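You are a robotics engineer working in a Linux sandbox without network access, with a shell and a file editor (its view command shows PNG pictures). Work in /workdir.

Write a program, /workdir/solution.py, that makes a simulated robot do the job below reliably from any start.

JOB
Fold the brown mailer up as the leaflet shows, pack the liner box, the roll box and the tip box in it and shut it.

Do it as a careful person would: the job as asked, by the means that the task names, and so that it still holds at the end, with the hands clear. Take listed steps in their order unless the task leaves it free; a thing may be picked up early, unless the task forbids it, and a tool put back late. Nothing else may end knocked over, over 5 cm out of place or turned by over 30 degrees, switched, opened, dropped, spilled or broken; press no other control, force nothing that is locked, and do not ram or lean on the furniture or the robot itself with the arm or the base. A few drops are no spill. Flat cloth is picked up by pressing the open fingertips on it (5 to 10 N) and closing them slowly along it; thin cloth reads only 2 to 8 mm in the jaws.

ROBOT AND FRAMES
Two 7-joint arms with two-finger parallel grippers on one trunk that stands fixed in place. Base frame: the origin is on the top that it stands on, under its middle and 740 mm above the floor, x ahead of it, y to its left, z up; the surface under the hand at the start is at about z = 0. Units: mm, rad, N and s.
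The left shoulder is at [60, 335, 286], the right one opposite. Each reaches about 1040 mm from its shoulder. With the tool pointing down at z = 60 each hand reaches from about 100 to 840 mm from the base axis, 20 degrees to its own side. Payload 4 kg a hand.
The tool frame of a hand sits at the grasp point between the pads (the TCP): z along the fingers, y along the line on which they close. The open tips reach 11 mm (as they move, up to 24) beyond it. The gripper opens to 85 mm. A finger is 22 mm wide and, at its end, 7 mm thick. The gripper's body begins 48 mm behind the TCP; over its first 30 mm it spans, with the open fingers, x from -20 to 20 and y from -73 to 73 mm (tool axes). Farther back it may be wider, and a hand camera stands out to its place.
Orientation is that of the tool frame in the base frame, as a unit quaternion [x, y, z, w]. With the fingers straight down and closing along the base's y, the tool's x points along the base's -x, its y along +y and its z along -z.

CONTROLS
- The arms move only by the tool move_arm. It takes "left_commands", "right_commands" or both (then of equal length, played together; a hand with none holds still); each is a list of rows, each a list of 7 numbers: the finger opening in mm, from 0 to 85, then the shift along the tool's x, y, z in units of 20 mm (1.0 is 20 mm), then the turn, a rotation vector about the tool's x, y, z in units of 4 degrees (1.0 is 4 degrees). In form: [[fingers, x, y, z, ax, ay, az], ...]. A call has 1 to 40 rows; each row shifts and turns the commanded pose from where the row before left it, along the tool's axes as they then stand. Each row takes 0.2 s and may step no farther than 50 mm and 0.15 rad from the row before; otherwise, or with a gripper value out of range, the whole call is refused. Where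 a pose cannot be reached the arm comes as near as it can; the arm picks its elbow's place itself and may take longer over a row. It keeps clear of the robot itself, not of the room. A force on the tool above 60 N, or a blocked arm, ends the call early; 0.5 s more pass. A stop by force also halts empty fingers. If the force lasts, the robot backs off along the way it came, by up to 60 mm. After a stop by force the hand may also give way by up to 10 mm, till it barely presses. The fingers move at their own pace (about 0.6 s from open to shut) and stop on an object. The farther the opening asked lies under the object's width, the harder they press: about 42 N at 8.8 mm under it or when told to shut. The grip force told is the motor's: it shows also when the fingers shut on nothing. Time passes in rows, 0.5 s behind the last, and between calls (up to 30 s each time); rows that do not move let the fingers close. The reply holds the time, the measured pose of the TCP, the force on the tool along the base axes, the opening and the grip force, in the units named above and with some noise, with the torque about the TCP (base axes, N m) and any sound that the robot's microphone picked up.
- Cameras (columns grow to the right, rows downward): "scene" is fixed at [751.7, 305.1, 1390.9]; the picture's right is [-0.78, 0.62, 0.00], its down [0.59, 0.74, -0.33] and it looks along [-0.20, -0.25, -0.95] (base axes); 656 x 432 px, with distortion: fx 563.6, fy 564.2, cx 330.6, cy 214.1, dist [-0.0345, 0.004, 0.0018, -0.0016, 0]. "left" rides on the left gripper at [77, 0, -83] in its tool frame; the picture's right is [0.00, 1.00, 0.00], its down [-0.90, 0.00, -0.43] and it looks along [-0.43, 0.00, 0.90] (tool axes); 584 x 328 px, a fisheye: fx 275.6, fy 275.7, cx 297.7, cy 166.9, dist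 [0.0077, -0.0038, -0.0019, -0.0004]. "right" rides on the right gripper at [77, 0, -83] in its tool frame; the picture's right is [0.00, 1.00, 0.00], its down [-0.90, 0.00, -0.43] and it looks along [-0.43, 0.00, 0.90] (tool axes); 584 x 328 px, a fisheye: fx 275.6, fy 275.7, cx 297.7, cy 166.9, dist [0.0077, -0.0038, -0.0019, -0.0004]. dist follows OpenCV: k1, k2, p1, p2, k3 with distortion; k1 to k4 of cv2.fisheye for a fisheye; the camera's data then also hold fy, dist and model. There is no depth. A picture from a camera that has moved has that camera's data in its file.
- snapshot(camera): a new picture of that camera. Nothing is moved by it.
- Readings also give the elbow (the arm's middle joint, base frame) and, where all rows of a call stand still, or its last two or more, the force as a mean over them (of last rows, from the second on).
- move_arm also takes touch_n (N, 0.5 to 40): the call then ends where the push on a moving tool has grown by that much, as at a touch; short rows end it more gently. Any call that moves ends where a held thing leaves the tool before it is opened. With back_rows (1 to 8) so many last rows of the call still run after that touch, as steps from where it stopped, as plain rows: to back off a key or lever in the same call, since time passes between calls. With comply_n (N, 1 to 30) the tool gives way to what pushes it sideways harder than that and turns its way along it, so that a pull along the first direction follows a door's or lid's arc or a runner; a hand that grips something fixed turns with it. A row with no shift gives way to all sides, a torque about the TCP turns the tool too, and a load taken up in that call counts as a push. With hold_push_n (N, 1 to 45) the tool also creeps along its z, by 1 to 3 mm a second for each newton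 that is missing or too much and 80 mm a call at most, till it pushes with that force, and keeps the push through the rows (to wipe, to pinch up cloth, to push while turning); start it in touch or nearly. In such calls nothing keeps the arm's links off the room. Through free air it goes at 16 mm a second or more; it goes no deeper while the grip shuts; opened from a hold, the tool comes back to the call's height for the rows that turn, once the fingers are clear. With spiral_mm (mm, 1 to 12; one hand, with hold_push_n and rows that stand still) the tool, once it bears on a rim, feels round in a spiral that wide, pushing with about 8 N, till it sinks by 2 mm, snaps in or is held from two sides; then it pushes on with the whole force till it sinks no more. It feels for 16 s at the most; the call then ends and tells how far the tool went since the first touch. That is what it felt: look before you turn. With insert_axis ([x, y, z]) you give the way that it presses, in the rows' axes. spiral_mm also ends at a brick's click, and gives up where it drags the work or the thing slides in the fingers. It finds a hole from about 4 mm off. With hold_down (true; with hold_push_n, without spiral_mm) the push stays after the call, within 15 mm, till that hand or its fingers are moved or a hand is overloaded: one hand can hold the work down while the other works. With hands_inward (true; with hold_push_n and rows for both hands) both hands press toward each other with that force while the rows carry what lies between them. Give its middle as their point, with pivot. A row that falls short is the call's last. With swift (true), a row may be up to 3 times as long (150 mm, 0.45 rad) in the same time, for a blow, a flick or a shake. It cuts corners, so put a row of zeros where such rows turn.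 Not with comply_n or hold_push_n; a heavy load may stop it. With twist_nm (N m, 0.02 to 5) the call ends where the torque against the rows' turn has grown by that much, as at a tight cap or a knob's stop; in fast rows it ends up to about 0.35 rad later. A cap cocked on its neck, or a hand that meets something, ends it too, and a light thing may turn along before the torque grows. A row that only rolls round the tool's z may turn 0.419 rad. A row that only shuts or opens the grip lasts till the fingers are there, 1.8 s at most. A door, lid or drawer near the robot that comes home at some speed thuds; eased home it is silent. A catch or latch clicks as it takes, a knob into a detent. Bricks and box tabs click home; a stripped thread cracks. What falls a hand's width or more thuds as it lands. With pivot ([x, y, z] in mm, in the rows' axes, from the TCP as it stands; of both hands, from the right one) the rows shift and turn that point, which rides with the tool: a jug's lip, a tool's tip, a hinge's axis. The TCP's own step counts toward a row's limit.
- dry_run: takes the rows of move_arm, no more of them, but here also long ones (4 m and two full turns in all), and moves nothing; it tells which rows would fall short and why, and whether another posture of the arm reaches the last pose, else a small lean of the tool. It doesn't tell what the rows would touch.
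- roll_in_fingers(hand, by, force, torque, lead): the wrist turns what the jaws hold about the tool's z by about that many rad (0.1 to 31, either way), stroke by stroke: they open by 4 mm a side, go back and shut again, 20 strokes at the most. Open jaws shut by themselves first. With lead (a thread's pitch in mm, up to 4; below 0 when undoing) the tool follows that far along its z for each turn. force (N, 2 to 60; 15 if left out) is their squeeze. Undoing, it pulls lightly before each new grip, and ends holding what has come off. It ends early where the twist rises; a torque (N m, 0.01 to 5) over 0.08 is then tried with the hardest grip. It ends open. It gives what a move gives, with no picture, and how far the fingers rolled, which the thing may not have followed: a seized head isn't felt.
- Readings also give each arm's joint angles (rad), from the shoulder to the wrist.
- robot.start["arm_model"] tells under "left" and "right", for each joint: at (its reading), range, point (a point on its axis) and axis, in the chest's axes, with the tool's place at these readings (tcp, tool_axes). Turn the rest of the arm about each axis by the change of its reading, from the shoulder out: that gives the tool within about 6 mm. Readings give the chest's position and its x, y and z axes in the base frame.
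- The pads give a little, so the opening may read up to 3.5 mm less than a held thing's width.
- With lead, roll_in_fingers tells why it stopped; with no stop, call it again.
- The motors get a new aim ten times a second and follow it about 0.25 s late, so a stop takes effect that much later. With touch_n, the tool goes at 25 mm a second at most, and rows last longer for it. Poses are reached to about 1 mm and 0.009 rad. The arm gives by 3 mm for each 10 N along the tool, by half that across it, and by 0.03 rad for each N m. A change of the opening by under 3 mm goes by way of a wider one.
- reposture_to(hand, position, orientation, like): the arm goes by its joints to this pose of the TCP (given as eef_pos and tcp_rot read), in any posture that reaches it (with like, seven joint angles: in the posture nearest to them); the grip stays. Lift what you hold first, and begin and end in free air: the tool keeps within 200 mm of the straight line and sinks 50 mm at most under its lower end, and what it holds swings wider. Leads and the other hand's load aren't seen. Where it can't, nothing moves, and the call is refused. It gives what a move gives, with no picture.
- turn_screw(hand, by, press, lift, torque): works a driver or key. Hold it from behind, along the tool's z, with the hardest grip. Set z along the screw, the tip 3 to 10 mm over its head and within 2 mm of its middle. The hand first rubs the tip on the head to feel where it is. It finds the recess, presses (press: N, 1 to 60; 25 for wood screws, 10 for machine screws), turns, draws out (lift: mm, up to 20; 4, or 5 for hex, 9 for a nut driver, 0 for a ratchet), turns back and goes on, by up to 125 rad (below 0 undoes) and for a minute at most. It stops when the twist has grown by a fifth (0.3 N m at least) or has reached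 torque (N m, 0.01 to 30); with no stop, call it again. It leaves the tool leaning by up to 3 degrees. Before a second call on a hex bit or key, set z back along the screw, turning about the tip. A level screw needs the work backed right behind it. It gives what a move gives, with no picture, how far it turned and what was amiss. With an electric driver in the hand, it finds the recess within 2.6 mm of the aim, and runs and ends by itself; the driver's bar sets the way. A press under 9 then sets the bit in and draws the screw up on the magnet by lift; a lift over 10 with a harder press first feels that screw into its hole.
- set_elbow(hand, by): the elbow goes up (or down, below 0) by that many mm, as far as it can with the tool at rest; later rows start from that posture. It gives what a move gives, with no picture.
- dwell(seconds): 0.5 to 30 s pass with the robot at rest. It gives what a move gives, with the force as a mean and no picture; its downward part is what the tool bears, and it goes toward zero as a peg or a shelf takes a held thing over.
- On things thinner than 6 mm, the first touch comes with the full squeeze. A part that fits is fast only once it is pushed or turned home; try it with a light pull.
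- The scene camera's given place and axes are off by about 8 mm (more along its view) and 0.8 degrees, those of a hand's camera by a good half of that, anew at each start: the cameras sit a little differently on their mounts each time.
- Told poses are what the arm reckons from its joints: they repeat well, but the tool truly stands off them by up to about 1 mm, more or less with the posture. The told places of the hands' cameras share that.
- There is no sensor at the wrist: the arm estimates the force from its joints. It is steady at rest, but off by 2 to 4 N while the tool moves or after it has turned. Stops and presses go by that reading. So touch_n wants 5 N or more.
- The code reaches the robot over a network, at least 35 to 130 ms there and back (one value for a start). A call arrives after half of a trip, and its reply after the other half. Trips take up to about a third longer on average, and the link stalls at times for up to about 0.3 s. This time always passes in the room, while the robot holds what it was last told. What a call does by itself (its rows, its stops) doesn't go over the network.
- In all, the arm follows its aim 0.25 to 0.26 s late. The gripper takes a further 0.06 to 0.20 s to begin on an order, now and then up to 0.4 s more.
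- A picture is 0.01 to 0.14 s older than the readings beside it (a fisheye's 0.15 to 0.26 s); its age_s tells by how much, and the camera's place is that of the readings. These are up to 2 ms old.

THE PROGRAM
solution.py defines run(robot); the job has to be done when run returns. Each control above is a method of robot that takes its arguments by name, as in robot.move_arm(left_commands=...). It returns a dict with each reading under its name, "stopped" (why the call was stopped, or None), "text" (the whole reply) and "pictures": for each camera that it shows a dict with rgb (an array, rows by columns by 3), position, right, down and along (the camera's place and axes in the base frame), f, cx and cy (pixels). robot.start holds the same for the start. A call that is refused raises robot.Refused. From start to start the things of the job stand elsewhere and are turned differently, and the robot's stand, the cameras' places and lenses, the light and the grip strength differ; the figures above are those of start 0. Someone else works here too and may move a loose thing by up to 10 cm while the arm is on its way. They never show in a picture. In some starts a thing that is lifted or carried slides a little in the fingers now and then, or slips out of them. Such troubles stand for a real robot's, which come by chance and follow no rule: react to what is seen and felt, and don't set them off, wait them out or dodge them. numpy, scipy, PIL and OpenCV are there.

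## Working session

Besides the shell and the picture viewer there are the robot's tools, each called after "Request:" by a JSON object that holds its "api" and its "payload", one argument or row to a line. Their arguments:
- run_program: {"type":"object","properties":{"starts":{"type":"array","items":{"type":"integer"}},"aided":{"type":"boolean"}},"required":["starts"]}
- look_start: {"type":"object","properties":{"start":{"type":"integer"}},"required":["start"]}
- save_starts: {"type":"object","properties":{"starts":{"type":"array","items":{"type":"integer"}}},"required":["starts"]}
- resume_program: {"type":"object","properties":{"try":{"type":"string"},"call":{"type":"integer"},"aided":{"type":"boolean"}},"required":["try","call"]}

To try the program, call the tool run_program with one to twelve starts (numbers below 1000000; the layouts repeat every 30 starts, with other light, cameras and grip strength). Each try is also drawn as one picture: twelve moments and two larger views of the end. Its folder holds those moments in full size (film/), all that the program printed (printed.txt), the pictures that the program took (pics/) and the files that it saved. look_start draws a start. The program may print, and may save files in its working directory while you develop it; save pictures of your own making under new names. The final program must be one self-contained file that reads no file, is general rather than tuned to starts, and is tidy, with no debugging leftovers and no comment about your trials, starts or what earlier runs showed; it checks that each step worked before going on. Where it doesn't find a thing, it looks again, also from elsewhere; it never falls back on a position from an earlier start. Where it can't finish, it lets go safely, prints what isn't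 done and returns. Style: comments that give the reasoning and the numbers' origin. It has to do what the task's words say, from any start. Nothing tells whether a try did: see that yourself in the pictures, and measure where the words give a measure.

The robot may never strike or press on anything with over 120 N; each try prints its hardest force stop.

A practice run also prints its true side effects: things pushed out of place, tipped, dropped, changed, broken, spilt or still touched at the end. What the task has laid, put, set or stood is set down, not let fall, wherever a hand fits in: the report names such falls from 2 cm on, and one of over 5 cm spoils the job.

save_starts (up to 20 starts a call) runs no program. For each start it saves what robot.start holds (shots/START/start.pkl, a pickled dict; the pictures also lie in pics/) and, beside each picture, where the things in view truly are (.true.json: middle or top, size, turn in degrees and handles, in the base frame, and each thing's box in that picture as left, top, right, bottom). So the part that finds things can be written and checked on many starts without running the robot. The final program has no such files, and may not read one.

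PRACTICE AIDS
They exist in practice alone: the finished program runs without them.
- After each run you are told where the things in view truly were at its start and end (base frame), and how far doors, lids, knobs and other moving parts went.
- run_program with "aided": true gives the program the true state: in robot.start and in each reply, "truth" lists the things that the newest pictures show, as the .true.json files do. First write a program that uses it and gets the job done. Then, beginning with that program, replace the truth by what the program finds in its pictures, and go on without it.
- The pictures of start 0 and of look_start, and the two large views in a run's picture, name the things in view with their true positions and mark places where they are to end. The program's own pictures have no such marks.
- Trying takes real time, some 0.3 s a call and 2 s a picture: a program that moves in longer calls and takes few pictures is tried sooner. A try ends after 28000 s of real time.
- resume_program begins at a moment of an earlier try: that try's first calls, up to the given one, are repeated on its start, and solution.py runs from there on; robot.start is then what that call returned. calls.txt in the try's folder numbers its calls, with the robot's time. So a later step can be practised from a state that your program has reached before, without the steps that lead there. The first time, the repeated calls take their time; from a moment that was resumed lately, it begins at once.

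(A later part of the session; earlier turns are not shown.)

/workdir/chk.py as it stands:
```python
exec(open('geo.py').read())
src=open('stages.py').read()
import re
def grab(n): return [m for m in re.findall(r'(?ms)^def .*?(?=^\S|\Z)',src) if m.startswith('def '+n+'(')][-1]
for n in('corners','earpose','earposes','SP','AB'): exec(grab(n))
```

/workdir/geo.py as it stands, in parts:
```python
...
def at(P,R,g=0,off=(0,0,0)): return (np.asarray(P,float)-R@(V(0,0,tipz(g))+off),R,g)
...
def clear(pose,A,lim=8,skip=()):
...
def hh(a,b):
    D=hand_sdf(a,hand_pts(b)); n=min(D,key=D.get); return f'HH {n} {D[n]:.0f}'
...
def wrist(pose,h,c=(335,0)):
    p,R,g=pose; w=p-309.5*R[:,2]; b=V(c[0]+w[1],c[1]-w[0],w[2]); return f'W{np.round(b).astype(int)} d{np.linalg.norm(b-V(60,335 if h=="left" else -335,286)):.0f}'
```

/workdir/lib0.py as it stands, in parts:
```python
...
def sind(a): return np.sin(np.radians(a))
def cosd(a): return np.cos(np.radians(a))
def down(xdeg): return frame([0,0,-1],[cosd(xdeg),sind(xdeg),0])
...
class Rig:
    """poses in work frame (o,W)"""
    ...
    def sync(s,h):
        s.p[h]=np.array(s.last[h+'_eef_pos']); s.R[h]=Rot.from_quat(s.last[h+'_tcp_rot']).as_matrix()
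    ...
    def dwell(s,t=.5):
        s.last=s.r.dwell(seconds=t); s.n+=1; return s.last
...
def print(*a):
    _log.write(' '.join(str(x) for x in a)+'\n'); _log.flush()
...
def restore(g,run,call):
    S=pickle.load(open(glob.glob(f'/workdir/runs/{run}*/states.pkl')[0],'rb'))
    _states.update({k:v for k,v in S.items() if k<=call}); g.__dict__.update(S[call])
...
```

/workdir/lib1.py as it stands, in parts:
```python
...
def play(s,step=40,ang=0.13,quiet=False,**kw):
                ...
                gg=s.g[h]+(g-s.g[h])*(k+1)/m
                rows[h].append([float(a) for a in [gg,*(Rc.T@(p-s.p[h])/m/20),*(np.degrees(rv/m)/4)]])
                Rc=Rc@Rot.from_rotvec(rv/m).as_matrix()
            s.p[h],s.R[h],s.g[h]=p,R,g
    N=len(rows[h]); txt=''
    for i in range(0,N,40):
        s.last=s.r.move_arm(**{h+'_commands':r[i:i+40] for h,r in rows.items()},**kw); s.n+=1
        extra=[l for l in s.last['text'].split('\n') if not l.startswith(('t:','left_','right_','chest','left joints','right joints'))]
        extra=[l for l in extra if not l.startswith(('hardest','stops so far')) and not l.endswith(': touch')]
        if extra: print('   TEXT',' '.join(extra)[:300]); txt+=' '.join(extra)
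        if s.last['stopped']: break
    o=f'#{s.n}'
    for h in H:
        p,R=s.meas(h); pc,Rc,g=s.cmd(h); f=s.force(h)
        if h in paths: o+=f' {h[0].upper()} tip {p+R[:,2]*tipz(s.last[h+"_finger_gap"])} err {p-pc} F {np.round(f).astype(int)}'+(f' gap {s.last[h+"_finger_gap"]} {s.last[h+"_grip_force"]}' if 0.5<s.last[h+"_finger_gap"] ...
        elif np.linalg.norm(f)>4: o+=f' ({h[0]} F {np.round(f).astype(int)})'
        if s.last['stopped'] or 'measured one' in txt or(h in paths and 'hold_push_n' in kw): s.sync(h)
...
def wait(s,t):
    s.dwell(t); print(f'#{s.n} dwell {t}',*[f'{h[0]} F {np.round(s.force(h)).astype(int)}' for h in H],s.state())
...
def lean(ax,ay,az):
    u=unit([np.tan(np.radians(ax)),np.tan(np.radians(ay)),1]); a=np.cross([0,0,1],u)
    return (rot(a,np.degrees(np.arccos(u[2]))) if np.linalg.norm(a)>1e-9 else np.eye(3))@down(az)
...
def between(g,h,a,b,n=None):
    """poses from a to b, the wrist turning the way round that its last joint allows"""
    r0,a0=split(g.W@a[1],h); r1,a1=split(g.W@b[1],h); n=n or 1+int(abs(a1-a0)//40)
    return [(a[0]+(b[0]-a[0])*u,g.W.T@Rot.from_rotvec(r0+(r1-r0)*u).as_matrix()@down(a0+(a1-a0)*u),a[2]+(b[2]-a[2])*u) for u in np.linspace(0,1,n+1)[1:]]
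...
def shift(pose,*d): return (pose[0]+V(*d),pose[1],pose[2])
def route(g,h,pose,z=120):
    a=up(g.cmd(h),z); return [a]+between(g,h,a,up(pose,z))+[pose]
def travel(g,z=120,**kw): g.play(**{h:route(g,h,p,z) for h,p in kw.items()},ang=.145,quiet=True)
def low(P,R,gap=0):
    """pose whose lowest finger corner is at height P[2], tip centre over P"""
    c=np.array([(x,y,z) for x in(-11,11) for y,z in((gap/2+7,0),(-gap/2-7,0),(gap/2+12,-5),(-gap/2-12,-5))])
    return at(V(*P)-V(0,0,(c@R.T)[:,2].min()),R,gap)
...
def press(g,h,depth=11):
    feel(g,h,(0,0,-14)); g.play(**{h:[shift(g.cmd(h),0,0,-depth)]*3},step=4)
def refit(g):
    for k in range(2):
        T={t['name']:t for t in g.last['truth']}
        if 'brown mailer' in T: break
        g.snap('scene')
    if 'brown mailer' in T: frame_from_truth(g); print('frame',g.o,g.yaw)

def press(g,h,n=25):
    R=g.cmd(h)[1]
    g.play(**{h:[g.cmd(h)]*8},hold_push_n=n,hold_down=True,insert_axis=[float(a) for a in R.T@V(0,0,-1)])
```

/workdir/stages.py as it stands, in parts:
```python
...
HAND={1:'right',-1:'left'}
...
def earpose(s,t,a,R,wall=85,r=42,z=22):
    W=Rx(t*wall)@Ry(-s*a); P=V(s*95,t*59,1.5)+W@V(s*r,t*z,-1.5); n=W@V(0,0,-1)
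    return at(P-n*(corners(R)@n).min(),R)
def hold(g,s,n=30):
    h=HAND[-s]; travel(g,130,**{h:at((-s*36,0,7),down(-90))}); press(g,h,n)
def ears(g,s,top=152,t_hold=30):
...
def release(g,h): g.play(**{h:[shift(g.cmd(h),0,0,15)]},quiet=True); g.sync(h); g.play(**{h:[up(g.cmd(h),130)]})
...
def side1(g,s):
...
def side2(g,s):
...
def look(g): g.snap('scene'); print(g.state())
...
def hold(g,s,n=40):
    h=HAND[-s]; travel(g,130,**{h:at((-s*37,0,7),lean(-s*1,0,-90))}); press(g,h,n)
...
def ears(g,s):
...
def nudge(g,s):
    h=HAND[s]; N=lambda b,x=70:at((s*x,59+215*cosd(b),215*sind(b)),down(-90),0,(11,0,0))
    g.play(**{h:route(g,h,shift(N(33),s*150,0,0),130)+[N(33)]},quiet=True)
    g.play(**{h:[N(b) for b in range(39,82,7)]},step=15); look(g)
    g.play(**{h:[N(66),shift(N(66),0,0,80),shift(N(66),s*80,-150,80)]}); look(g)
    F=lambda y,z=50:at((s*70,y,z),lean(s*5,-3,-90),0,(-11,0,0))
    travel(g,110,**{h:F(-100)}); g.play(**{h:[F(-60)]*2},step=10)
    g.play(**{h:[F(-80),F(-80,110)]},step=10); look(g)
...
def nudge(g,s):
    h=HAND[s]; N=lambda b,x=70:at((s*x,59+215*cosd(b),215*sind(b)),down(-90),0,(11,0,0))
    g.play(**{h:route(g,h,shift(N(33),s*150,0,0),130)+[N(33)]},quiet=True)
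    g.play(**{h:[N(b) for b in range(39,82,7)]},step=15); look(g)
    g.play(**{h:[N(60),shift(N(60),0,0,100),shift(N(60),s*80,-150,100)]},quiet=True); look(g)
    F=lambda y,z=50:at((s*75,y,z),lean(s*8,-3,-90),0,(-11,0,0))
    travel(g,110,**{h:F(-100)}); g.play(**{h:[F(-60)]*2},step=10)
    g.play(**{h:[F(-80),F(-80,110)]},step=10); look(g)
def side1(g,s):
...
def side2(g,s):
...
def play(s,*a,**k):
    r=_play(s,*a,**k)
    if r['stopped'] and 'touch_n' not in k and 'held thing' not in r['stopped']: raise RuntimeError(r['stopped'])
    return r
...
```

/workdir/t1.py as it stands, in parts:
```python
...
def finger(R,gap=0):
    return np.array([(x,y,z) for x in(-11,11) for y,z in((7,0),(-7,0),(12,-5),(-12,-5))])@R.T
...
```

```bash
cd /workdir && cat >> stages.py <<'EOF'
def earposes(s,t,top=153):
    az=90-90*s
    if t<0:
        S=[at((s*135,y,32),lean(0,4,az)) for y in(-114,-92)]
        L=[(0,42,30,0,4),(25,42,30,3,3),(50,42,30,6,0),(80,42,30,8,0),(110,42,30,10,0),(135,42,30,10,0),(top,42,30,10,3)]
    else:
        S=[at((s*149,y,33),lean(s*31,-14,az)) for y in(112,92)]
        L=[(0,52,30,30,-12),(25,50,30,27,-10),(50,47,30,21,-9),(80,44,30,15,-9),(110,42,30,12,-7),(135,42,30,10,-7),(top,42,30,10,-10)]
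    return S+[earpose(s,t,a,lean(s*ax,ay,az),wall=87,r=r,z=z) for a,r,z,ax,ay in L]
EOF
python3 - <<'EOF'
exec(open('chk.py').read())
s=-1;Hd=at((-s*37,0,2),lean(-s*1,0,-90))
for t in(1,):
  for a,p in zip((-40,-20,0,25,50,80,110,135,150),earposes(s,t)):
    A={'FW':88,'BW':84 if a<-30 else 90 if a<100 else 82,'lid':-25,'LFE':max(a,-22) if t<0 else 88,'LBE':max(a,-16) if t>0 else -16}
    print(t,a,np.round(p[0]+24.2*p[1][:,2]),wrist(p,'left'),clear(p,A,10))
EOF
cat > solution.py <<'EOF'
exec(open('/workdir/stages.py').read())
def run(robot):
    g=Rig(robot); restore(g,'027',37); refit(g)
    a=shift(g.cmd('right'),170,50,30)
    g.play(right=[shift(g.cmd('right'),0,40,0),a]+between(g,'right',a,(V(200,-40,130),lean(0,0,0),0)),quiet=True)
    hold(g,1); ears(g,1,(5,10)); look(g); release(g,'left')
    g.play(left=[(V(-150,-40,130),down(-90),0)],quiet=True); refit(g)
    hold(g,-1); ears(g,-1,(15,20)); look(g); refit(g); nudge(g,-1); refit(g); side1(g,-1); side2(g,-1)
EOF
```

```text
1 -40 [-149.  112.   33.] W[377 317 313] d319 LLW:block 7
1 -20 [-149.   92.   33.] W[357 317 313] d299 LBE:pad 5, LBE:back 0, LLW:block 7
1 0 [-147.   76.   31.] W[350 311 315] d293 LBE:pad 3, LBE:back -2
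1 25 [-148.   55.   32.] W[338 297 325] d283 LBE:pad 6, LBE:back 2
1 50 [-138.   35.   33.] W[322 256 341] d279 LBE:pad 4, LBE:back 1, LLW:link 3
1 80 [-116.   20.   34.] W[304 201 352] d286 LBE:pad 1
1 110 [-94.  16.  34.] W[312 163 358] d313 LFE:back 6, LFE:link 7, LBE:pad 2
1 135 [-77.  20.  34.] W[315 134 360] d332 LFE:back 10, LFE:link 6, LBE:pad 4, LBE:back 2
1 150 [-64.  28.  33.] W[306 122 357] d333 LBE:pad 3, LBE:back 1
```

Request:
{"api": "resume_program", "payload": {
  "try": "027_start27",
  "call": 37,
  "aided": true
}}

```text
start 27: the program crashed; ended at 208 s after 22 calls; force stops 1, the hardest at 60 N; side effects: parcel is still touched; parcel left front ear is still touched; picture: runs/028_start27/film.png
truly, at the start (base frame, mm): brown mailer middle [315.0, -7.0, 2.0], turned -126.0 degrees; liner box middle [215.0, 253.0, 8.0], turned -14.0 degrees; brown mailer inside top [318.0, -10.0, 3.0], turned -126.0 degrees; roll box middle [52.0, 146.0, 8.0], turned 5.0 degrees; tip box middle [642.0, -301.0, 8.0], turned 150.0 degrees; brown mailer tuck flap middle [539.0, -169.0, 2.0], turned to -0.0 degrees (shut 90.0, open 0.0); brown mailer right lid wing middle [400.0, -209.0, 2.0], turned to 0.0 degrees (shut 90.0, open 0.0); brown mailer lid middle [467.0, -117.0, 2.0], turned to -0.0 degrees (shut 90.0, open 0.0); brown mailer left inner wall middle [438.0, 164.0, 2.0], turned to -0.0 degrees (shut 90.0, open 0.0); brown mailer left wall top middle [416.0, 133.0, 2.0], turned to -0.0 degrees (shut 90.0, open 0.0); brown mailer left outer wall middle [393.0, 101.0, 2.0], turned to -0.0 degrees (shut 90.0, open 0.0); brown mailer left front ear middle [310.0, 146.0, 2.0], turned to -0.0 degrees (shut 90.0, open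 0.0); brown mailer left back ear middle [461.0, 37.0, 2.0], turned to 0.0 degrees (shut 90.0, open 0.0); brown mailer right back ear middle [319.0, -160.0, 2.0], turned to 0.0 degrees (shut 90.0, open 0.0); brown mailer back wall middle [391.0, -63.0, 2.0], turned to -0.0 degrees (shut 90.0, open 0.0); brown mailer left lid wing middle [533.0, -25.0, 2.0], turned to 0.0 degrees (shut 90.0, open 0.0)
truly, at the end (base frame, mm): brown mailer middle [356.0, -1.0, 2.0], turned -85.0 degrees; liner box middle [215.0, 253.0, 8.0], turned -14.0 degrees; brown mailer inside top [360.0, 0.0, 3.0], turned -85.0 degrees; roll box middle [52.0, 146.0, 8.0], turned 5.0 degrees; tip box middle [642.0, -301.0, 8.0], turned 150.0 degrees; brown mailer left front ear middle [294.0, 116.0, 35.0], turned to 6.6 degrees (shut 90.0, open 0.0); brown mailer front wall middle [301.0, -5.0, 37.0], turned to 95.8 degrees (shut 90.0, open 0.0); brown mailer back wall middle [423.0, 5.0, 36.0], turned to 77.6 degrees (shut 90.0, open 0.0); brown mailer left outer wall middle [346.0, 133.0, 2.0], turned to 0.0 degrees (shut 90.0, open 0.0); brown mailer left wall top middle [343.0, 172.0, 2.0], turned to 0.6 degrees (shut 90.0, open 0.0); brown mailer right front ear middle [312.0, -126.0, 35.0], turned to 2.6 degrees (shut 90.0, open 0.0); brown mailer right outer wall middle [367.0, -134.0, 2.0], turned to 0.1 degrees (shut 90.0, open 0.0); brown mailer left inner wall middle [340.0, 210.0, 2.0], turned to 0.0 degrees (shut 90.0, open 0.0); brown mailer right back ear middle [439.0, -115.0, 33.0], turned to -16.2 degrees (shut 90.0, open 0.0); brown mailer right wall top middle [370.0, -173.0, 2.0], turned to 0.4 degrees (shut 90.0, open 0.0); brown mailer left back ear middle [420.0, 125.0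, 33.0], turned to -16.2 degrees (shut 90.0, open 0.0)
truly, parts that move: brown mailer tuck flap turns from 90 (shut) to 0 (open) degrees: -0 at the start, -0.1 to 1.3 on the way, -0.1 at the end; brown mailer right lid wing turns from 90 (shut) to 0 (open) degrees: 0 at the start, 0 to 9.5 on the way, 1 at the end; brown mailer lid turns from 90 (shut) to 0 (open) degrees: -0 at the start, -63 to 52 on the way, -32.2 at the end; brown mailer left inner wall turns from 90 (shut) to 0 (open) degrees: -0 at the start, -0 to -0 on the way, 0 at the end; brown mailer left wall top turns from 90 (shut) to 0 (open) degrees: -0 at the start, -0.1 to 0.6 on the way, 0.6 at the end; brown mailer left outer wall turns from 90 (shut) to 0 (open) degrees: -0 at the start, -0 to 0.7 on the way, 0 at the end; brown mailer left front ear turns from 90 (shut) to 0 (open) degrees: -0 at the start, -41.5 to 6.6 on the way, 6.6 at the end; brown mailer left back ear turns from 90 (shut) to 0 (open) degrees: 0 at the start, -32.7 to 0.2 on the way, -16.2 at the end
Traceback (most recent call last):
  File "solution.py", line 8, in run
    hold(g,-1); ears(g,-1,(15,20)); look(g); refit(g); nudge(g,-1); refit(g); side1(g,-1); side2(g,-1)
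                ~~~~^^^^^^^^^^^^^^
  File "<string>", line 177, in ears
  File "<string>", line 214, in play
RuntimeError: stopped in row 8 (right hand): the force on the tool passed its limit at 60 N (the readings are from after the stop); the commanded pose is now the measured one
```

```bash
cd /workdir; ./lg
```

```text
frame [339. -3. 0.] -90.0
#40 L tip [-36.9 0.4 2.] err [0.1 0.3 -5.] F [-8 -6 41] | BW 81 LBE -16 
 q [0.53, 0.71, -0.39, 2.0, 0.51, 0.51, 1.86] [0.8, 0.44, 0.02, 2.41, -0.16, 0.35, -2.19] [297.8 196. 605.9] [188.1 -206. 667.]
#42  R tip [138.8 -44.6 32.3] err [3.5 -4.7 -0.2] F [6 -8 1] | M [0 5 2] y2 FW 102 RFE 18 ROW -2 RWT 2 
#43  R tip [64.4 -27.6 33.7] err [-0.4 -0.4 0.5] F [0 -1 0] | M [-3 13 2] y6 BW 79 FW 122 RFE 1 ROW 0 
#45  R tip [161.4 -22.1 102.8] err [0.6 -0.6 -0.7] F [-1 -1 -2] | M [-2 13 2] y7 FW 90 RFE 3 
 q [0.54, 0.72, -0.38, 1.99, 0.52, 0.51, 1.86] [-0.52, 0.84, -0.78, 2.26, -0.53, -0.04, -1.03] [297.9 193.9 604.9] [324.9 -490.9 570.9]
#47  R tip [138. 34.6 33.] err [0.1 -0.8 0.2] F [-1 0 -2] | M [-2 13 2] y7 
#48  R tip [63.9 27.5 33.2] err [-0.5 -0.5 0.1] F [-1 -1 -1] | M [-2 13 2] y7 
#50  R tip [160.9 19.1 103.9] err [0.2 -0.6 0.3] F [-2 0 -3] | M [-2 13 2] y7 
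| M [-2 13 2] y7 
#53 L tip [-37.2 0.5 102.4] err [-0.7 -2.4 -3.4] F [0 -2 1] RESYNC | M [-2 12 2] y7 
frame [351. -1. 0.] -83.0
#56 R tip [36.9 0.2 1.9] err [-0. 0.1 -5.1] F [5 -9 39] | 
 q [1.13, 0.46, 0.37, 2.4, -0.57, 0.41, -1.95] [0.27, 0.84, -0.75, 1.96, 0.89, 0.69, 1.68] [146.1 159.9 661.] [361.1 -252.9 570.]
 TEXT stopped in row 8 (right hand): the force on the tool passed its limit at 60 N (the readings are from after the stop); the commanded pose is now the measured one
#59 L tip [-139.8 -53.8 31.3] err [-3.7 -13.4 -1.2] F [-3 -1 0] | M [1 5 2] y-2 BW 78 FW 96 LFE 7 
```

```bash
cd /workdir
cat >> stages.py <<'EOF'
def earposes(s,t,top=153):
    az=90-90*s
    if t<0:
        S=[at((s*138,y,27),lean(-s*9,-10,az)) for y in(-114,-92)]
        L=[(0,44,26,-7,-10),(25,44,26,-2,-10),(50,43,27,3,-7),(80,42,30,8,-2),(110,42,30,10,2),(135,42,30,10,4),(top,42,30,10,5)]
    else:
        S=[at((s*149,y,30),lean(s*31,-12,az)) for y in(112,92)]
        L=[(0,52,27,30,-9),(25,50,27,27,-8),(50,47,28,22,-9),(80,44,30,15,-9),(110,42,30,12,-7),(135,42,30,10,-7),(top,42,30,10,-10)]
    return S+[earpose(s,t,a,lean(s*ax,ay,az),wall=87,r=r,z=z) for a,r,z,ax,ay in L]
EOF
```

```text
(no output)
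```

Request:
{"api": "resume_program", "payload": {
  "try": "027_start27",
  "call": 37,
  "aided": true
}}

```text
start 27: the program crashed; ended at 153 s after 6 calls; force stops 1, the hardest at 60 N; side effects: parcel is still touched; picture: runs/029_start27/film.png
truly, at the start (base frame, mm): brown mailer middle [315.0, -7.0, 2.0], turned -126.0 degrees; liner box middle [215.0, 253.0, 8.0], turned -14.0 degrees; brown mailer inside top [318.0, -10.0, 3.0], turned -126.0 degrees; roll box middle [52.0, 146.0, 8.0], turned 5.0 degrees; tip box middle [642.0, -301.0, 8.0], turned 150.0 degrees; brown mailer tuck flap middle [539.0, -169.0, 2.0], turned to -0.0 degrees (shut 90.0, open 0.0); brown mailer right lid wing middle [400.0, -209.0, 2.0], turned to 0.0 degrees (shut 90.0, open 0.0); brown mailer lid middle [467.0, -117.0, 2.0], turned to -0.0 degrees (shut 90.0, open 0.0); brown mailer left inner wall middle [438.0, 164.0, 2.0], turned to -0.0 degrees (shut 90.0, open 0.0); brown mailer left wall top middle [416.0, 133.0, 2.0], turned to -0.0 degrees (shut 90.0, open 0.0); brown mailer left outer wall middle [393.0, 101.0, 2.0], turned to -0.0 degrees (shut 90.0, open 0.0); brown mailer left front ear middle [310.0, 146.0, 2.0], turned to -0.0 degrees (shut 90.0, open 0.0); brown mailer left back ear middle [461.0, 37.0, 2.0], turned to 0.0 degrees (shut 90.0, open 0.0); brown mailer right back ear middle [319.0, -160.0, 2.0], turned to 0.0 degrees (shut 90.0, open 0.0); brown mailer back wall middle [391.0, -63.0, 2.0], turned to -0.0 degrees (shut 90.0, open 0.0); brown mailer left lid wing middle [533.0, -25.0, 2.0], turned to 0.0 degrees (shut 90.0, open 0.0)
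truly, at the end (base frame, mm): brown mailer middle [354.0, 4.0, 2.0], turned -83.0 degrees; liner box middle [215.0, 253.0, 8.0], turned -14.0 degrees; brown mailer inside top [358.0, 4.0, 3.0], turned -83.0 degrees; roll box middle [52.0, 146.0, 8.0], turned 5.0 degrees; tip box middle [642.0, -301.0, 8.0], turned 150.0 degrees; brown mailer right front ear middle [312.0, -124.0, 36.0], turned to 3.7 degrees (shut 90.0, open 0.0); brown mailer front wall middle [296.0, -4.0, 37.0], turned to 90.4 degrees (shut 90.0, open 0.0); brown mailer back wall middle [420.0, 12.0, 36.0], turned to 77.3 degrees (shut 90.0, open 0.0); brown mailer right outer wall middle [370.0, -129.0, 2.0], turned to 0.0 degrees (shut 90.0, open 0.0); brown mailer right wall top middle [375.0, -168.0, 2.0], turned to 0.7 degrees (shut 90.0, open 0.0); brown mailer left outer wall middle [338.0, 137.0, 2.0], turned to 0.1 degrees (shut 90.0, open 0.0); brown mailer left front ear middle [271.0, 114.0, 36.0], turned to -21.6 degrees (shut 90.0, open 0.0); brown mailer right inner wall middle [380.0, -206.0, 2.0], turned to 0.1 degrees (shut 90.0, open 0.0); brown mailer left back ear middle [412.0, 132.0, 33.0], turned to -16.2 degrees (shut 90.0, open 0.0); brown mailer left wall top middle [333.0, 175.0, 2.0], turned to -0.1 degrees (shut 90.0, open 0.0); brown mailer right back ear middle [442.0, -107.0, 33.0], turned to -16.2 degrees (shut 90.0, open 0.0)
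truly, parts that move: brown mailer tuck flap turns from 90 (shut) to 0 (open) degrees: -0 at the start, -0.1 to -0 on the way, -0.1 at the end; brown mailer right lid wing turns from 90 (shut) to 0 (open) degrees: 0 at the start, 0 to 1.1 on the way, 1.1 at the end; brown mailer lid turns from 90 (shut) to 0 (open) degrees: -0 at the start, -31.9 to -0 on the way, -31.9 at the end; brown mailer left inner wall turns from 90 (shut) to 0 (open) degrees: -0 at the start, -0 to -0 on the way, -0 at the end; brown mailer left wall top turns from 90 (shut) to 0 (open) degrees: -0 at the start, -0.1 to -0 on the way, -0.1 at the end; brown mailer left outer wall turns from 90 (shut) to 0 (open) degrees: -0 at the start, -0 to 0.1 on the way, 0.1 at the end; brown mailer left front ear turns from 90 (shut) to 0 (open) degrees: -0 at the start, -21.6 to -0 on the way, -21.6 at the end; brown mailer left back ear turns from 90 (shut) to 0 (open) degrees: 0 at the start, -16.2 to 0 on the way, -16.2 at the end
Traceback (most recent call last):
  File "solution.py", line 6, in run
    hold(g,1); ears(g,1,(5,10)); look(g); release(g,'left')
               ~~~~^^^^^^^^^^^^
  File "<string>", line 177, in ears
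  File "<string>", line 214, in play
RuntimeError: stopped in row 2 (left hand): the force on the tool passed its limit at 60 N (the readings are from after the stop); the commanded pose is now the measured one
```

```bash
cd /workdir; ./lg
```

```text
frame [339. -3. 0.] -90.0
#40 L tip [-37.3 0. 2.] err [-0.2 -0.1 -5.] F [-8 -7 40] | BW 81 LBE -16 
 q [0.54, 0.71, -0.38, 2.0, 0.51, 0.51, 1.85] [1.49, 0.51, 0.45, 2.45, 0.06, 0.28, -2.7] [297.1 195. 606.] [82. -123.8 652.]
#42  R tip [140.3 -42. 28.1] err [4.3 -3.3 -1.5] F [2 -8 -4] | M [0 5 2] y2 FW 95 RFE 24 
 TEXT stopped in row 2 (left hand): the force on the tool passed its limit at 60 N (the readings are from after the stop); the commanded pose is now the measured one
#43  R tip [137.9 -38.6 28.8] err [70.4 -15.5 -4.1] F [-2 -1 0] | M [-7 15 2] y7 BW 77 FW 91 RFE 4 
```

```bash
cd /workdir
cat >> stages.py <<'EOF'
def earposes(s,t,top=153):
    if t<0:
        az=-90
        S=[at((s*140,y,11),lean(-s*10,-13,az)) for y in(-114,-92)]
        L=[(0,48,12,-9,-13),(25,48,15,-3,-13),(50,46,24,4,-10),(80,42,28,10,-3),(110,42,28,12,2),(135,42,28,12,4),(top,42,28,12,5)]
    else:
        az=90-90*s
        S=[at((s*146,y,22),lean(s*32,-10,az)) for y in(112,92)]
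        L=[(0,50,20,31,-7),(25,50,23,28,-7),(50,47,28,22,-9),(80,44,30,15,-9),(110,42,30,12,-7),(135,42,30,10,-7),(top,42,30,10,-10)]
    return S+[earpose(s,t,a,lean(s*ax,ay,az),wall=89 if a<30 else 87,r=r,z=z) for a,r,z,ax,ay in L]
def ears(g,s,holds=(30,30)):
    h=HAND[s]
    for t,w in zip((1,-1),holds):
        P=earposes(s,t)
        out=shift(P[0],s*45,0,10) if t>0 else P[0]
        g.play(**{h:route(g,h,out,110)+[P[0]]},quiet=True)
        g.play(**{h:P[1:5]},step=10); g.play(**{h:P[5:]+P[-1:]},step=15)
        g.dwell(w)
        g.play(**{h:P[7:4:-1]+[shift(P[5],s*25,0,0),shift(P[5],s*45,0,70)]},step=25)
EOF
python3 - <<'EOF'
exec(open('chk.py').read())
s=-1;Hd=at((-s*37,0,2),lean(-s*1,0,-90))
for t in(1,-1):
  for a,p in zip((-40,-20,0,25,50,80,110,135,150),earposes(s,t)):
    A={'FW':88,'BW':84 if a<-30 else 90 if a<100 else 82,'lid':-25,'LFE':max(a,-22) if t<0 else -22,'LBE':max(a,-16) if t>0 else 88}
    if t<0 or a<30: print(t,a,np.round(p[0]+24.2*p[1][:,2]),hh(p,Hd),wrist(p,'left'),clear(p,A,6))
EOF
```

```text
1 -40 [-146.  112.   22.] HH block 144 W[398 321 302] d338 LLW:block 5
1 -20 [-146.   92.   22.] HH block 138 W[378 321 302] d318 LBE:pad 5, LBE:back 1, LLW:block 5
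1 0 [-145.   74.   21.] HH block 133 W[374 316 306] d315 LBE:pad 3, LBE:back -2, LLW:block 4
1 25 [-147.   53.   25.] HH block 128 W[352 303 318] d296 LBE:pad 5, LBE:back 1
-1 -40 [-140. -114.   11.] HH wrist 76 W[147  83 331] d270 
-1 -20 [-140.  -92.   11.] HH wrist 65 W[169  83 331] d278 LFE:pad 2, LFE:link 5
-1 0 [-143.  -72.   13.] HH wrist 64 W[189  92 335] d279 FW:link 5, LFE:pad -0, LFE:link -0
-1 25 [-145.  -53.   17.] HH link 71 W[207 128 341] d260 FW:link 1, LFE:pad 1, LFE:link -4
-1 50 [-138.  -36.   27.] HH link 63 W[241 160 355] d261 LFE:pad 4, LFE:back 1, LFE:link 2
-1 80 [-116.  -22.   31.] HH link 49 W[296 174 360] d295 LFE:pad 4, LFE:back 1
-1 110 [-95. -16.  32.] HH link 32 W[330 164 358] d328 LFE:pad 4, LFE:back 0
-1 135 [-77. -19.  32.] HH link 15 W[338 146 357] d344 LFE:pad 2, LFE:back 0
-1 150 [-64. -28.  31.] HH link 5 W[336 134 356] d348 LFE:pad -1
```

Request:
{"api": "resume_program", "payload": {
  "try": "027_start27",
  "call": 37,
  "aided": true
}}

```text
start 27: the program ran to its end; ended at 322 s after 66 calls; force stops 0; side effects: parcel is still touched; picture: runs/030_start27/film.png
truly, at the start (base frame, mm): brown mailer middle [315.0, -7.0, 2.0], turned -126.0 degrees; liner box middle [215.0, 253.0, 8.0], turned -14.0 degrees; brown mailer inside top [318.0, -10.0, 3.0], turned -126.0 degrees; roll box middle [52.0, 146.0, 8.0], turned 5.0 degrees; tip box middle [642.0, -301.0, 8.0], turned 150.0 degrees; brown mailer tuck flap middle [539.0, -169.0, 2.0], turned to -0.0 degrees (shut 90.0, open 0.0); brown mailer right lid wing middle [400.0, -209.0, 2.0], turned to 0.0 degrees (shut 90.0, open 0.0); brown mailer lid middle [467.0, -117.0, 2.0], turned to -0.0 degrees (shut 90.0, open 0.0); brown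 mailer left inner wall middle [438.0, 164.0, 2.0], turned to -0.0 degrees (shut 90.0, open 0.0); brown mailer left wall top middle [416.0, 133.0, 2.0], turned to -0.0 degrees (shut 90.0, open 0.0); brown mailer left outer wall middle [393.0, 101.0, 2.0], turned to -0.0 degrees (shut 90.0, open 0.0); brown mailer left front ear middle [310.0, 146.0, 2.0], turned to -0.0 degrees (shut 90.0, open 0.0); brown mailer left back ear middle [461.0, 37.0, 2.0], turned to 0.0 degrees (shut 90.0, open 0.0); brown mailer right back ear middle [319.0, -160.0, 2.0], turned to 0.0 degrees (shut 90.0, open 0.0); brown mailer back wall middle [391.0, -63.0, 2.0], turned to -0.0 degrees (shut 90.0, open 0.0); brown mailer left lid wing middle [533.0, -25.0, 2.0], turned to 0.0 degrees (shut 90.0, open 0.0)
truly, at the end (base frame, mm): brown mailer middle [343.0, -1.0, 2.0], turned -90.0 degrees; liner box middle [215.0, 253.0, 8.0], turned -14.0 degrees; brown mailer inside top [347.0, -1.0, 3.0], turned -90.0 degrees; roll box middle [52.0, 146.0, 8.0], turned 5.0 degrees; tip box middle [642.0, -301.0, 8.0], turned 150.0 degrees; brown mailer left inner wall middle [342.0, 115.0, 82.0], turned to 71.3 degrees (shut 90.0, open 0.0); brown mailer right front ear middle [311.0, -97.0, 35.0], turned to 88.8 degrees (shut 90.0, open 0.0); brown mailer front wall middle [284.0, -2.0, 37.0], turned to 90.5 degrees (shut 90.0, open 0.0); brown mailer right back ear middle [382.0, -100.0, 39.0], turned to 82.7 degrees (shut 90.0, open 0.0); brown mailer back wall middle [407.0, -1.0, 37.0], turned to 81.3 degrees (shut 90.0, open 0.0); brown mailer left wall top middle [342.0, 143.0, 60.0], turned to 25.3 degrees (shut 90.0, open 0.0); brown mailer right outer wall middle [344.0, -135.0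, 2.0], turned to 0.1 degrees (shut 90.0, open 0.0); brown mailer left back ear middle [381.0, 97.0, 39.0], turned to 83.7 degrees (shut 90.0, open 0.0); brown mailer left front ear middle [310.0, 94.0, 35.0], turned to 89.7 degrees (shut 90.0, open 0.0); brown mailer left outer wall middle [342.0, 120.0, 29.0], turned to 50.4 degrees (shut 90.0, open 0.0); brown mailer left lid wing middle [447.0, 113.0, 117.0], turned to 0.0 degrees (shut 90.0, open 0.0)
truly, parts that move: brown mailer tuck flap turns from 90 (shut) to 0 (open) degrees: -0 at the start, -0.1 to 1.2 on the way, 1.2 at the end; brown mailer right lid wing turns from 90 (shut) to 0 (open) degrees: 0 at the start, 0 to 1.1 on the way, 1 at the end; brown mailer lid turns from 90 (shut) to 0 (open) degrees: -0 at the start, -32 to -0 on the way, -28.8 at the end; brown mailer left inner wall turns from 90 (shut) to 0 (open) degrees: -0 at the start, -0.1 to 133.6 on the way, 71.3 at the end; brown mailer left wall top turns from 90 (shut) to 0 (open) degrees: -0 at the start, -0.1 to 55.7 on the way, 25.3 at the end; brown mailer left outer wall turns from 90 (shut) to 0 (open) degrees: -0 at the start, -0.1 to 90.4 on the way, 50.4 at the end; brown mailer left front ear turns from 90 (shut) to 0 (open) degrees: -0 at the start, -21.6 to 150.2 on the way, 89.7 at the end; brown mailer left back ear turns from 90 (shut) to 0 (open) degrees: 0 at the start, -16.2 to 141.8 on the way, 83.7 at the end
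```

```bash
cd /workdir; ./lg
```

```text
frame [339. -3. 0.] -90.0
#40 L tip [-37. 0.1 2.] err [0.2 -0. -5.] F [-9 -7 40] | BW 81 LBE -16 
#42  R tip [138.1 35.3 30.9] err [0. 0.1 0.1] F [-1 2 -1] | BW 83 RBE 47 
#43  R tip [64. 27.2 32.7] err [-0.5 -0.9 -0.4] F [0 -1 0] | BW 78 RBE 143 
#45  R tip [160.9 19.8 104.] err [0.2 0.1 0.4] F [0 0 -2] | BW 75 RBE 83 
#48  R tip [138.6 -36.7 26.] err [1.1 -0.7 -0.7] F [-1 -5 -4] | M [1 2 2] y0 FW 94 RFE 38 
#49  R tip [64.4 -27.4 31.3] err [0. 0.3 0.1] F [-2 -1 -4] | M [1 2 2] y0 FW 83 RFE 150 
#51  R tip [161.6 -20.6 101.3] err [0.4 1. -0.2] F [-3 -2 -5] | M [1 2 2] y0 FW 82 RFE 89 
| M [1 2 2] y0 
#54 L tip [-37.3 0.7 103.2] err [-1.1 -0.4 -2.6] F [-3 -1 1]  | M [1 2 2] y0 
frame [341. -4. 0.] -90.0
#57 R tip [37.4 0.4 2.] err [0.4 0.3 -5.] F [5 -7 40] | 
#60 L tip [-138.9 34.3 28.5] err [-0.8 -0.8 -2.3] F [-2 0 0]  | BW 81 LBE 48 
#61 L tip [-64.9 26.4 30.7] err [-0.5 -1.5 -2.4] F [0 -2 1]  | BW 78 LBE 142 
#63 L tip [-162.2 19.3 101.7] err [-1.4 -0.2 -1.9] F [0 0 1]  | BW 76 LBE 84 
#66 L tip [-139.8 -36.7 25.] err [-2.2 -0.7 -1.7] F [-2 -4 2]  | FW 92 LFE 41 
#67 L tip [-66. -29.1 29.2] err [-1.4 -1.2 -2.] F [-3 -2 2]  | FW 83 LFE 150 
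#69 L tip [-162.9 -21.9 99.8] err [-1.7 -0.2 -1.7] F [-1 -1 1]  | M [-2 1 2] y0 LFE 90 
| M [-2 1 2] y0 
frame [342. -2. 0.] -90.0
#72 L tip [-69.8 103.3 212.5] err [0.3 -0.4 0.1] F [-2 1 2]  | BW 92 lid -14 
| BW 83 lid -29 
#77 L tip [-73.7 -71.4 48.4] err [1.3 -0.6 -1.1] F [0 -2 1]  | FW 90 
#78 L tip [-74.2 -91.7 108.3] err [0.8 -0.9 -1.2] F [-2 -1 1]  | 
frame [343. -2. 0.] -90.0
 TEXT stopped in row 4 (left hand): the force on the tool changed by as much as was asked; the commanded pose now lies on the row's line, as far along as the tool got
#81 L tip [-262.4 -0.6 -0.3] err [0.6 -0.7 5.7] F [1 0 1]  | 
 TEXT stopped in row 6 (left hand): the force on the tool changed by as much as was asked; the commanded pose now lies on the row's line, as far along as the tool got
#83 L tip [-250.8 -0.6 0.5] err [-4.2 0. 0.5] F [-3 -1 -1]  | 
edge 243.6 -0.3000000000000007
#85 L tip [-205. -0.6 64.6] err [-1.6 -0.6 2.7] F [-5 -2 9]  | LIW 65 LWT 5 
#86 L tip [-260.9 0.1 8.] err [0.7 0.2 -0.3] F [-1 -1 -2]  | LIW 29 LWT -0 
#87 L tip [-191.6 0.1 45.8] err [0.4 0.1 1.] F [-2 -1 -1]  | LIW 56 LOW 11 LWT 10 
#88 L tip [-168.6 -0.4 73.9] err [-0.4 -0.4 -0.2] F [-1 -3 -2]  | LIW 51 LOW 32 
#89 L tip [-113.2 -0.4 103.] err [-0.1 -0.5 0.9] F [0 -1 -2]  | LBE 85 LIW 44 LOW 69 LWT 6 
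#92 L tip [-87.8 -0.5 85.8] err [0.7 -0.5 0.6] F [1 -1 -1] gap 70.4 0.0  | BW 81 LBE 90 LIW 49 LOW 90 
#94 L tip [-76.3 -0.8 57.4] err [0.1 -0.8 1.3] F [1 -3 0] gap 58.9 0.4  | LIW 92 LWT 13 
#96 L tip [-83.5 -0.4 38.] err [1.3 -0.4 1.4] F [1 -1 0] gap 32.9 0.9  | LIW 134 LWT 10 
#98 L tip [-90.6 -0.5 34.2] err [1.5 -0.5 2.1] F [3 -1 1] gap 18.9 7.3  | LFE 92 LIW 127 LWT 38 
#99 L tip [-94.8 -0.4 32.5] err [0.1 -0.5 0.5] F [1 0 -1] gap 9.9 14.6  | LFE 90 LIW 123 LWT 55 
#101 L tip [-93.8 -0.4 33.3] err [1.1 -0.5 1.3] F [2 1 -1] gap 30.1 0.3  | LIW 119 LWT 44 
#102 L tip [-94.6 -1.3 110.7] err [0.2 -1.3 0.7] F [1 -1 -3] gap 29.4 0.0  | LBE 84 LIW 71 LOW 50 LWT 25 
```

```bash
cd /workdir
sed -i "s/not l.endswith(': touch')/'changed by as much as was asked' not in l/" lib1.py
cat > solution.py <<'EOF'
exec(open('/workdir/stages.py').read())
def run(robot):
    g=Rig(robot); restore(g,'030',99); s=-1; h='left'; g.ang={}
    Q=lambda y,z,t,gap=7:at((s*95,y,z),lean(0,-t,-90),gap)
    g.play(left=[Q(0,32,0,11),Q(10,28,10,11),Q(20,22,20,11),Q(20,22,20,7),Q(20,22,20,7)])
    for z in(18,14,10,6,2):
        g.play(left=[Q(20,z,20)]*3,step=3)
    g.wait(3); look(g)
    g.play(left=[Q(20,14,20),Q(20,20,20,30),Q(20,20,20,30)])
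    g.play(left=[Q(0,110,0,30)]); look(g)
EOF
```

```text
(no output)
```

Request:
{"api": "resume_program", "payload": {
  "try": "030_start27",
  "call": 99,
  "aided": true
}}

```text
start 27: the program ran to its end; ended at 337 s after 11 calls; force stops 0; side effects: parcel is still touched; picture: runs/031_start27/film.png
truly, at the start (base frame, mm): brown mailer middle [315.0, -7.0, 2.0], turned -126.0 degrees; liner box middle [215.0, 253.0, 8.0], turned -14.0 degrees; brown mailer inside top [318.0, -10.0, 3.0], turned -126.0 degrees; roll box middle [52.0, 146.0, 8.0], turned 5.0 degrees; tip box middle [642.0, -301.0, 8.0], turned 150.0 degrees; brown mailer tuck flap middle [539.0, -169.0, 2.0], turned to -0.0 degrees (shut 90.0, open 0.0); brown mailer right lid wing middle [400.0, -209.0, 2.0], turned to 0.0 degrees (shut 90.0, open 0.0); brown mailer lid middle [467.0, -117.0, 2.0], turned to -0.0 degrees (shut 90.0, open 0.0); brown mailer left inner wall middle [438.0, 164.0, 2.0], turned to -0.0 degrees (shut 90.0, open 0.0); brown mailer left wall top middle [416.0, 133.0, 2.0], turned to -0.0 degrees (shut 90.0, open 0.0); brown mailer left outer wall middle [393.0, 101.0, 2.0], turned to -0.0 degrees (shut 90.0, open 0.0); brown mailer left front ear middle [310.0, 146.0, 2.0], turned to -0.0 degrees (shut 90.0, open 0.0); brown mailer left back ear middle [461.0, 37.0, 2.0], turned to 0.0 degrees (shut 90.0, open 0.0); brown mailer right back ear middle [319.0, -160.0, 2.0], turned to 0.0 degrees (shut 90.0, open 0.0); brown mailer back wall middle [391.0, -63.0, 2.0], turned to -0.0 degrees (shut 90.0, open 0.0); brown mailer left lid wing middle [533.0, -25.0, 2.0], turned to 0.0 degrees (shut 90.0, open 0.0)
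truly, at the end (base frame, mm): brown mailer middle [343.0, -1.0, 2.0], turned -90.0 degrees; liner box middle [215.0, 253.0, 8.0], turned -14.0 degrees; brown mailer inside top [347.0, -1.0, 3.0], turned -90.0 degrees; roll box middle [52.0, 146.0, 8.0], turned 5.0 degrees; tip box middle [642.0, -301.0, 8.0], turned 150.0 degrees; brown mailer left inner wall middle [343.0, 108.0, 75.0], turned to 71.4 degrees (shut 90.0, open 0.0); brown mailer right front ear middle [311.0, -97.0, 35.0], turned to 88.8 degrees (shut 90.0, open 0.0); brown mailer front wall middle [285.0, -1.0, 37.0], turned to 90.5 degrees (shut 90.0, open 0.0); brown mailer right back ear middle [381.0, -99.0, 39.0], turned to 82.7 degrees (shut 90.0, open 0.0); brown mailer back wall middle [407.0, -1.0, 37.0], turned to 82.5 degrees (shut 90.0, open 0.0); brown mailer left wall top middle [343.0, 141.0, 61.0], turned to 38.0 degrees (shut 90.0, open 0.0); brown mailer right outer wall middle [344.0, -135.0, 2.0], turned to 0.1 degrees (shut 90.0, open 0.0); brown mailer left back ear middle [380.0, 97.0, 39.0], turned to 83.7 degrees (shut 90.0, open 0.0); brown mailer left front ear middle [311.0, 94.0, 35.0], turned to 89.5 degrees (shut 90.0, open 0.0); brown mailer left lid wing middle [445.0, 112.0, 118.0], turned to 0.0 degrees (shut 90.0, open 0.0); brown mailer left outer wall middle [343.0, 119.0, 29.0], turned to 51.5 degrees (shut 90.0, open 0.0)
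truly, parts that move: brown mailer tuck flap turns from 90 (shut) to 0 (open) degrees: -0 at the start, -0.1 to 1.2 on the way, 1.2 at the end; brown mailer right lid wing turns from 90 (shut) to 0 (open) degrees: 0 at the start, 0 to 1.1 on the way, 1 at the end; brown mailer lid turns from 90 (shut) to 0 (open) degrees: -0 at the start, -32 to -0 on the way, -28.8 at the end; brown mailer left inner wall turns from 90 (shut) to 0 (open) degrees: -0 at the start, -0.1 to 133.6 on the way, 71.4 at the end; brown mailer left wall top turns from 90 (shut) to 0 (open) degrees: -0 at the start, -0.1 to 68.9 on the way, 38 at the end; brown mailer left outer wall turns from 90 (shut) to 0 (open) degrees: -0 at the start, -0.1 to 90.4 on the way, 51.5 at the end; brown mailer left front ear turns from 90 (shut) to 0 (open) degrees: -0 at the start, -21.6 to 150.2 on the way, 89.5 at the end; brown mailer left back ear turns from 90 (shut) to 0 (open) degrees: 0 at the start, -16.2 to 141.8 on the way, 83.7 at the end
```

```bash
cd /workdir; ./lg
```

```text
#100 L tip [-95.5 18.5 23.1] err [-0.6 -1.5 1.] F [-1 -2 0] gap 9.3 9.4  | BW 81 FW 90 LBE 90 LFE 90 LIW 121 LOW 90 LWT 58 RBE 83 RFE 89 
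#101 L tip [-95.6 18.6 22.6] err [-0.8 -1.4 4.5] F [-1 -4 11] gap 9.3 9.2  | LWT 60 
#102 L tip [-95.4 19.4 18.9] err [-0.6 -0.7 4.8] F [-3 -4 11] gap 9.3 10.0  | LIW 119 
#103 L tip [-95.4 19.9 15.7] err [-0.6 -0.2 5.6] F [-1 -1 12] gap 9.3 10.0  | 
#104 L tip [-95.5 20.4 12.8] err [-0.7 0.3 6.7] F [-2 0 14] gap 9.3 9.9  | 
#105 L tip [-95.4 20.5 11.9] err [-0.6 0.4 9.8] F [-1 -2 27] gap 9.3 9.6  | LIW 117 LWT 63 
#106 dwell 3 l F [-1 -2 27] r F [0 -4 38] | LIW 111 LWT 69 
#108 L tip [-93.8 19.9 21.1] err [1. -0.1 1.1] F [1 0 -2] gap 30.1 0.0  | LWT 55 
#109 L tip [-95.1 -1. 110.8] err [-0.3 -1. 0.8] F [1 -1 -1] gap 29.4 0.1  | LBE 84 LIW 71 LOW 52 LWT 38 
```

```bash
cd /workdir
cat >> stages.py <<'EOF'
def hold(g,s,n=40):
    h=HAND[-s]; travel(g,130,**{h:low((-s*37,-3,6),lean(-s*1,-17,-90))}); press(g,h,n)
def nudge(g,s,top=116):
    h=HAND[s]; N=lambda b,x=70:at((s*x,59+215*cosd(b),215*sind(b)),down(-90),0,(11,0,0))
    L=lambda b,x=70:at((s*x,56.5+150*cosd(b)+1.5*sind(b),72.5+150*sind(b)),down(-90),0,(11,0,0))
    g.play(**{h:route(g,h,shift(N(33),s*150,0,0),130)+[N(33)]},quiet=True)
    g.play(**{h:[N(b) for b in range(39,82,7)]+[L(90),L(100),L(108),L(top),L(top)]},step=15); look(g)
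    g.play(**{h:[L(100),L(85),L(65),shift(L(65),0,0,70),shift(L(65),s*130,-100,70)]},quiet=True); look(g)
    F=lambda y,z=50:at((s*75,y,z),lean(s*8,-3,-90),0,(-11,0,0))
    travel(g,110,**{h:F(-100)}); g.play(**{h:[F(-60)]*2},step=10,quiet=True)
    g.play(**{h:[F(-80),F(-80,110)]},step=10); look(g)
def SP(s,x,z,tilt,gap=0,y=-6):
    return at((s*x,y,z),lean(s*tilt,0,-90),gap,(0,s*(gap/2+7),0))
def AB(s,A,B,y=-6):
    d=V(*A)-V(*B); gap=float(np.linalg.norm(d)); m=(V(*A)+V(*B))/2
    return at((s*m[0],y,m[1]),lean(s*np.degrees(np.arctan2(-d[1],d[0])),0,-90),gap)
def side2(g,s):
    h=HAND[s]; P=lambda *a:SP(s,*a)
    g.play(**{h:[P(107,106,35,x) for x in range(10,71,10)]+[P(107,106,35,70)]*2},quiet=True)
    g.play(**{h:[P(90,110,35,70),P(72,110,35,70),AB(s,(117,65),(60,105))]},step=10)
    g.play(**{h:[AB(s,(112,58),(53,92)),AB(s,(107,52),(49,79)),AB(s,(104,46),(49,66)),AB(s,(102,42),(53,55)),AB(s,(101,38),(60,45)),AB(s,(101,35),(69,38))]})
    g.play(**{h:[AB(s,(100.5,33),(78,33)),AB(s,(100.5,32),(84,32)),AB(s,(100.5,32),(84,32))]+[AB(s,(100,32),(89,32))]*3}); look(g)
def side3(g,s):
    h=HAND[s]; Q=lambda y,z,t,gap=7:at((s*95,y,z),lean(0,-t,-90),gap)
    g.play(**{h:[Q(8,28,10,11),Q(20,20,20,11),Q(20,20,20,7),Q(20,20,20,7)]})
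    for z in(10,6,2): g.play(**{h:[Q(20,z,20)]*3},step=3)
    g.wait(3); look(g)
    g.play(**{h:[Q(20,14,20),Q(20,20,20,30),Q(20,20,20,30)]})
    g.play(**{h:[Q(-6,110,0,30)]}); look(g)
EOF
cat > solution.py <<'EOF'
exec(open('/workdir/stages.py').read())
def run(robot):
    g=Rig(robot); restore(g,'030',78); refit(g)
    g.play(right=[shift(g.cmd('right'),0,0,15)],quiet=True); g.sync('right')
    g.play(left=[shift(g.cmd('left'),-100,40,20)],right=[low((37,-3,20),lean(1,-17,-90))],quiet=True)
    g.play(right=[low((37,-3,6),lean(1,-17,-90))],quiet=True); press(g,'right',40)
    nudge(g,-1); refit(g); side1(g,-1); side2(g,-1); side3(g,-1)
EOF
```

```text
(no output)
```

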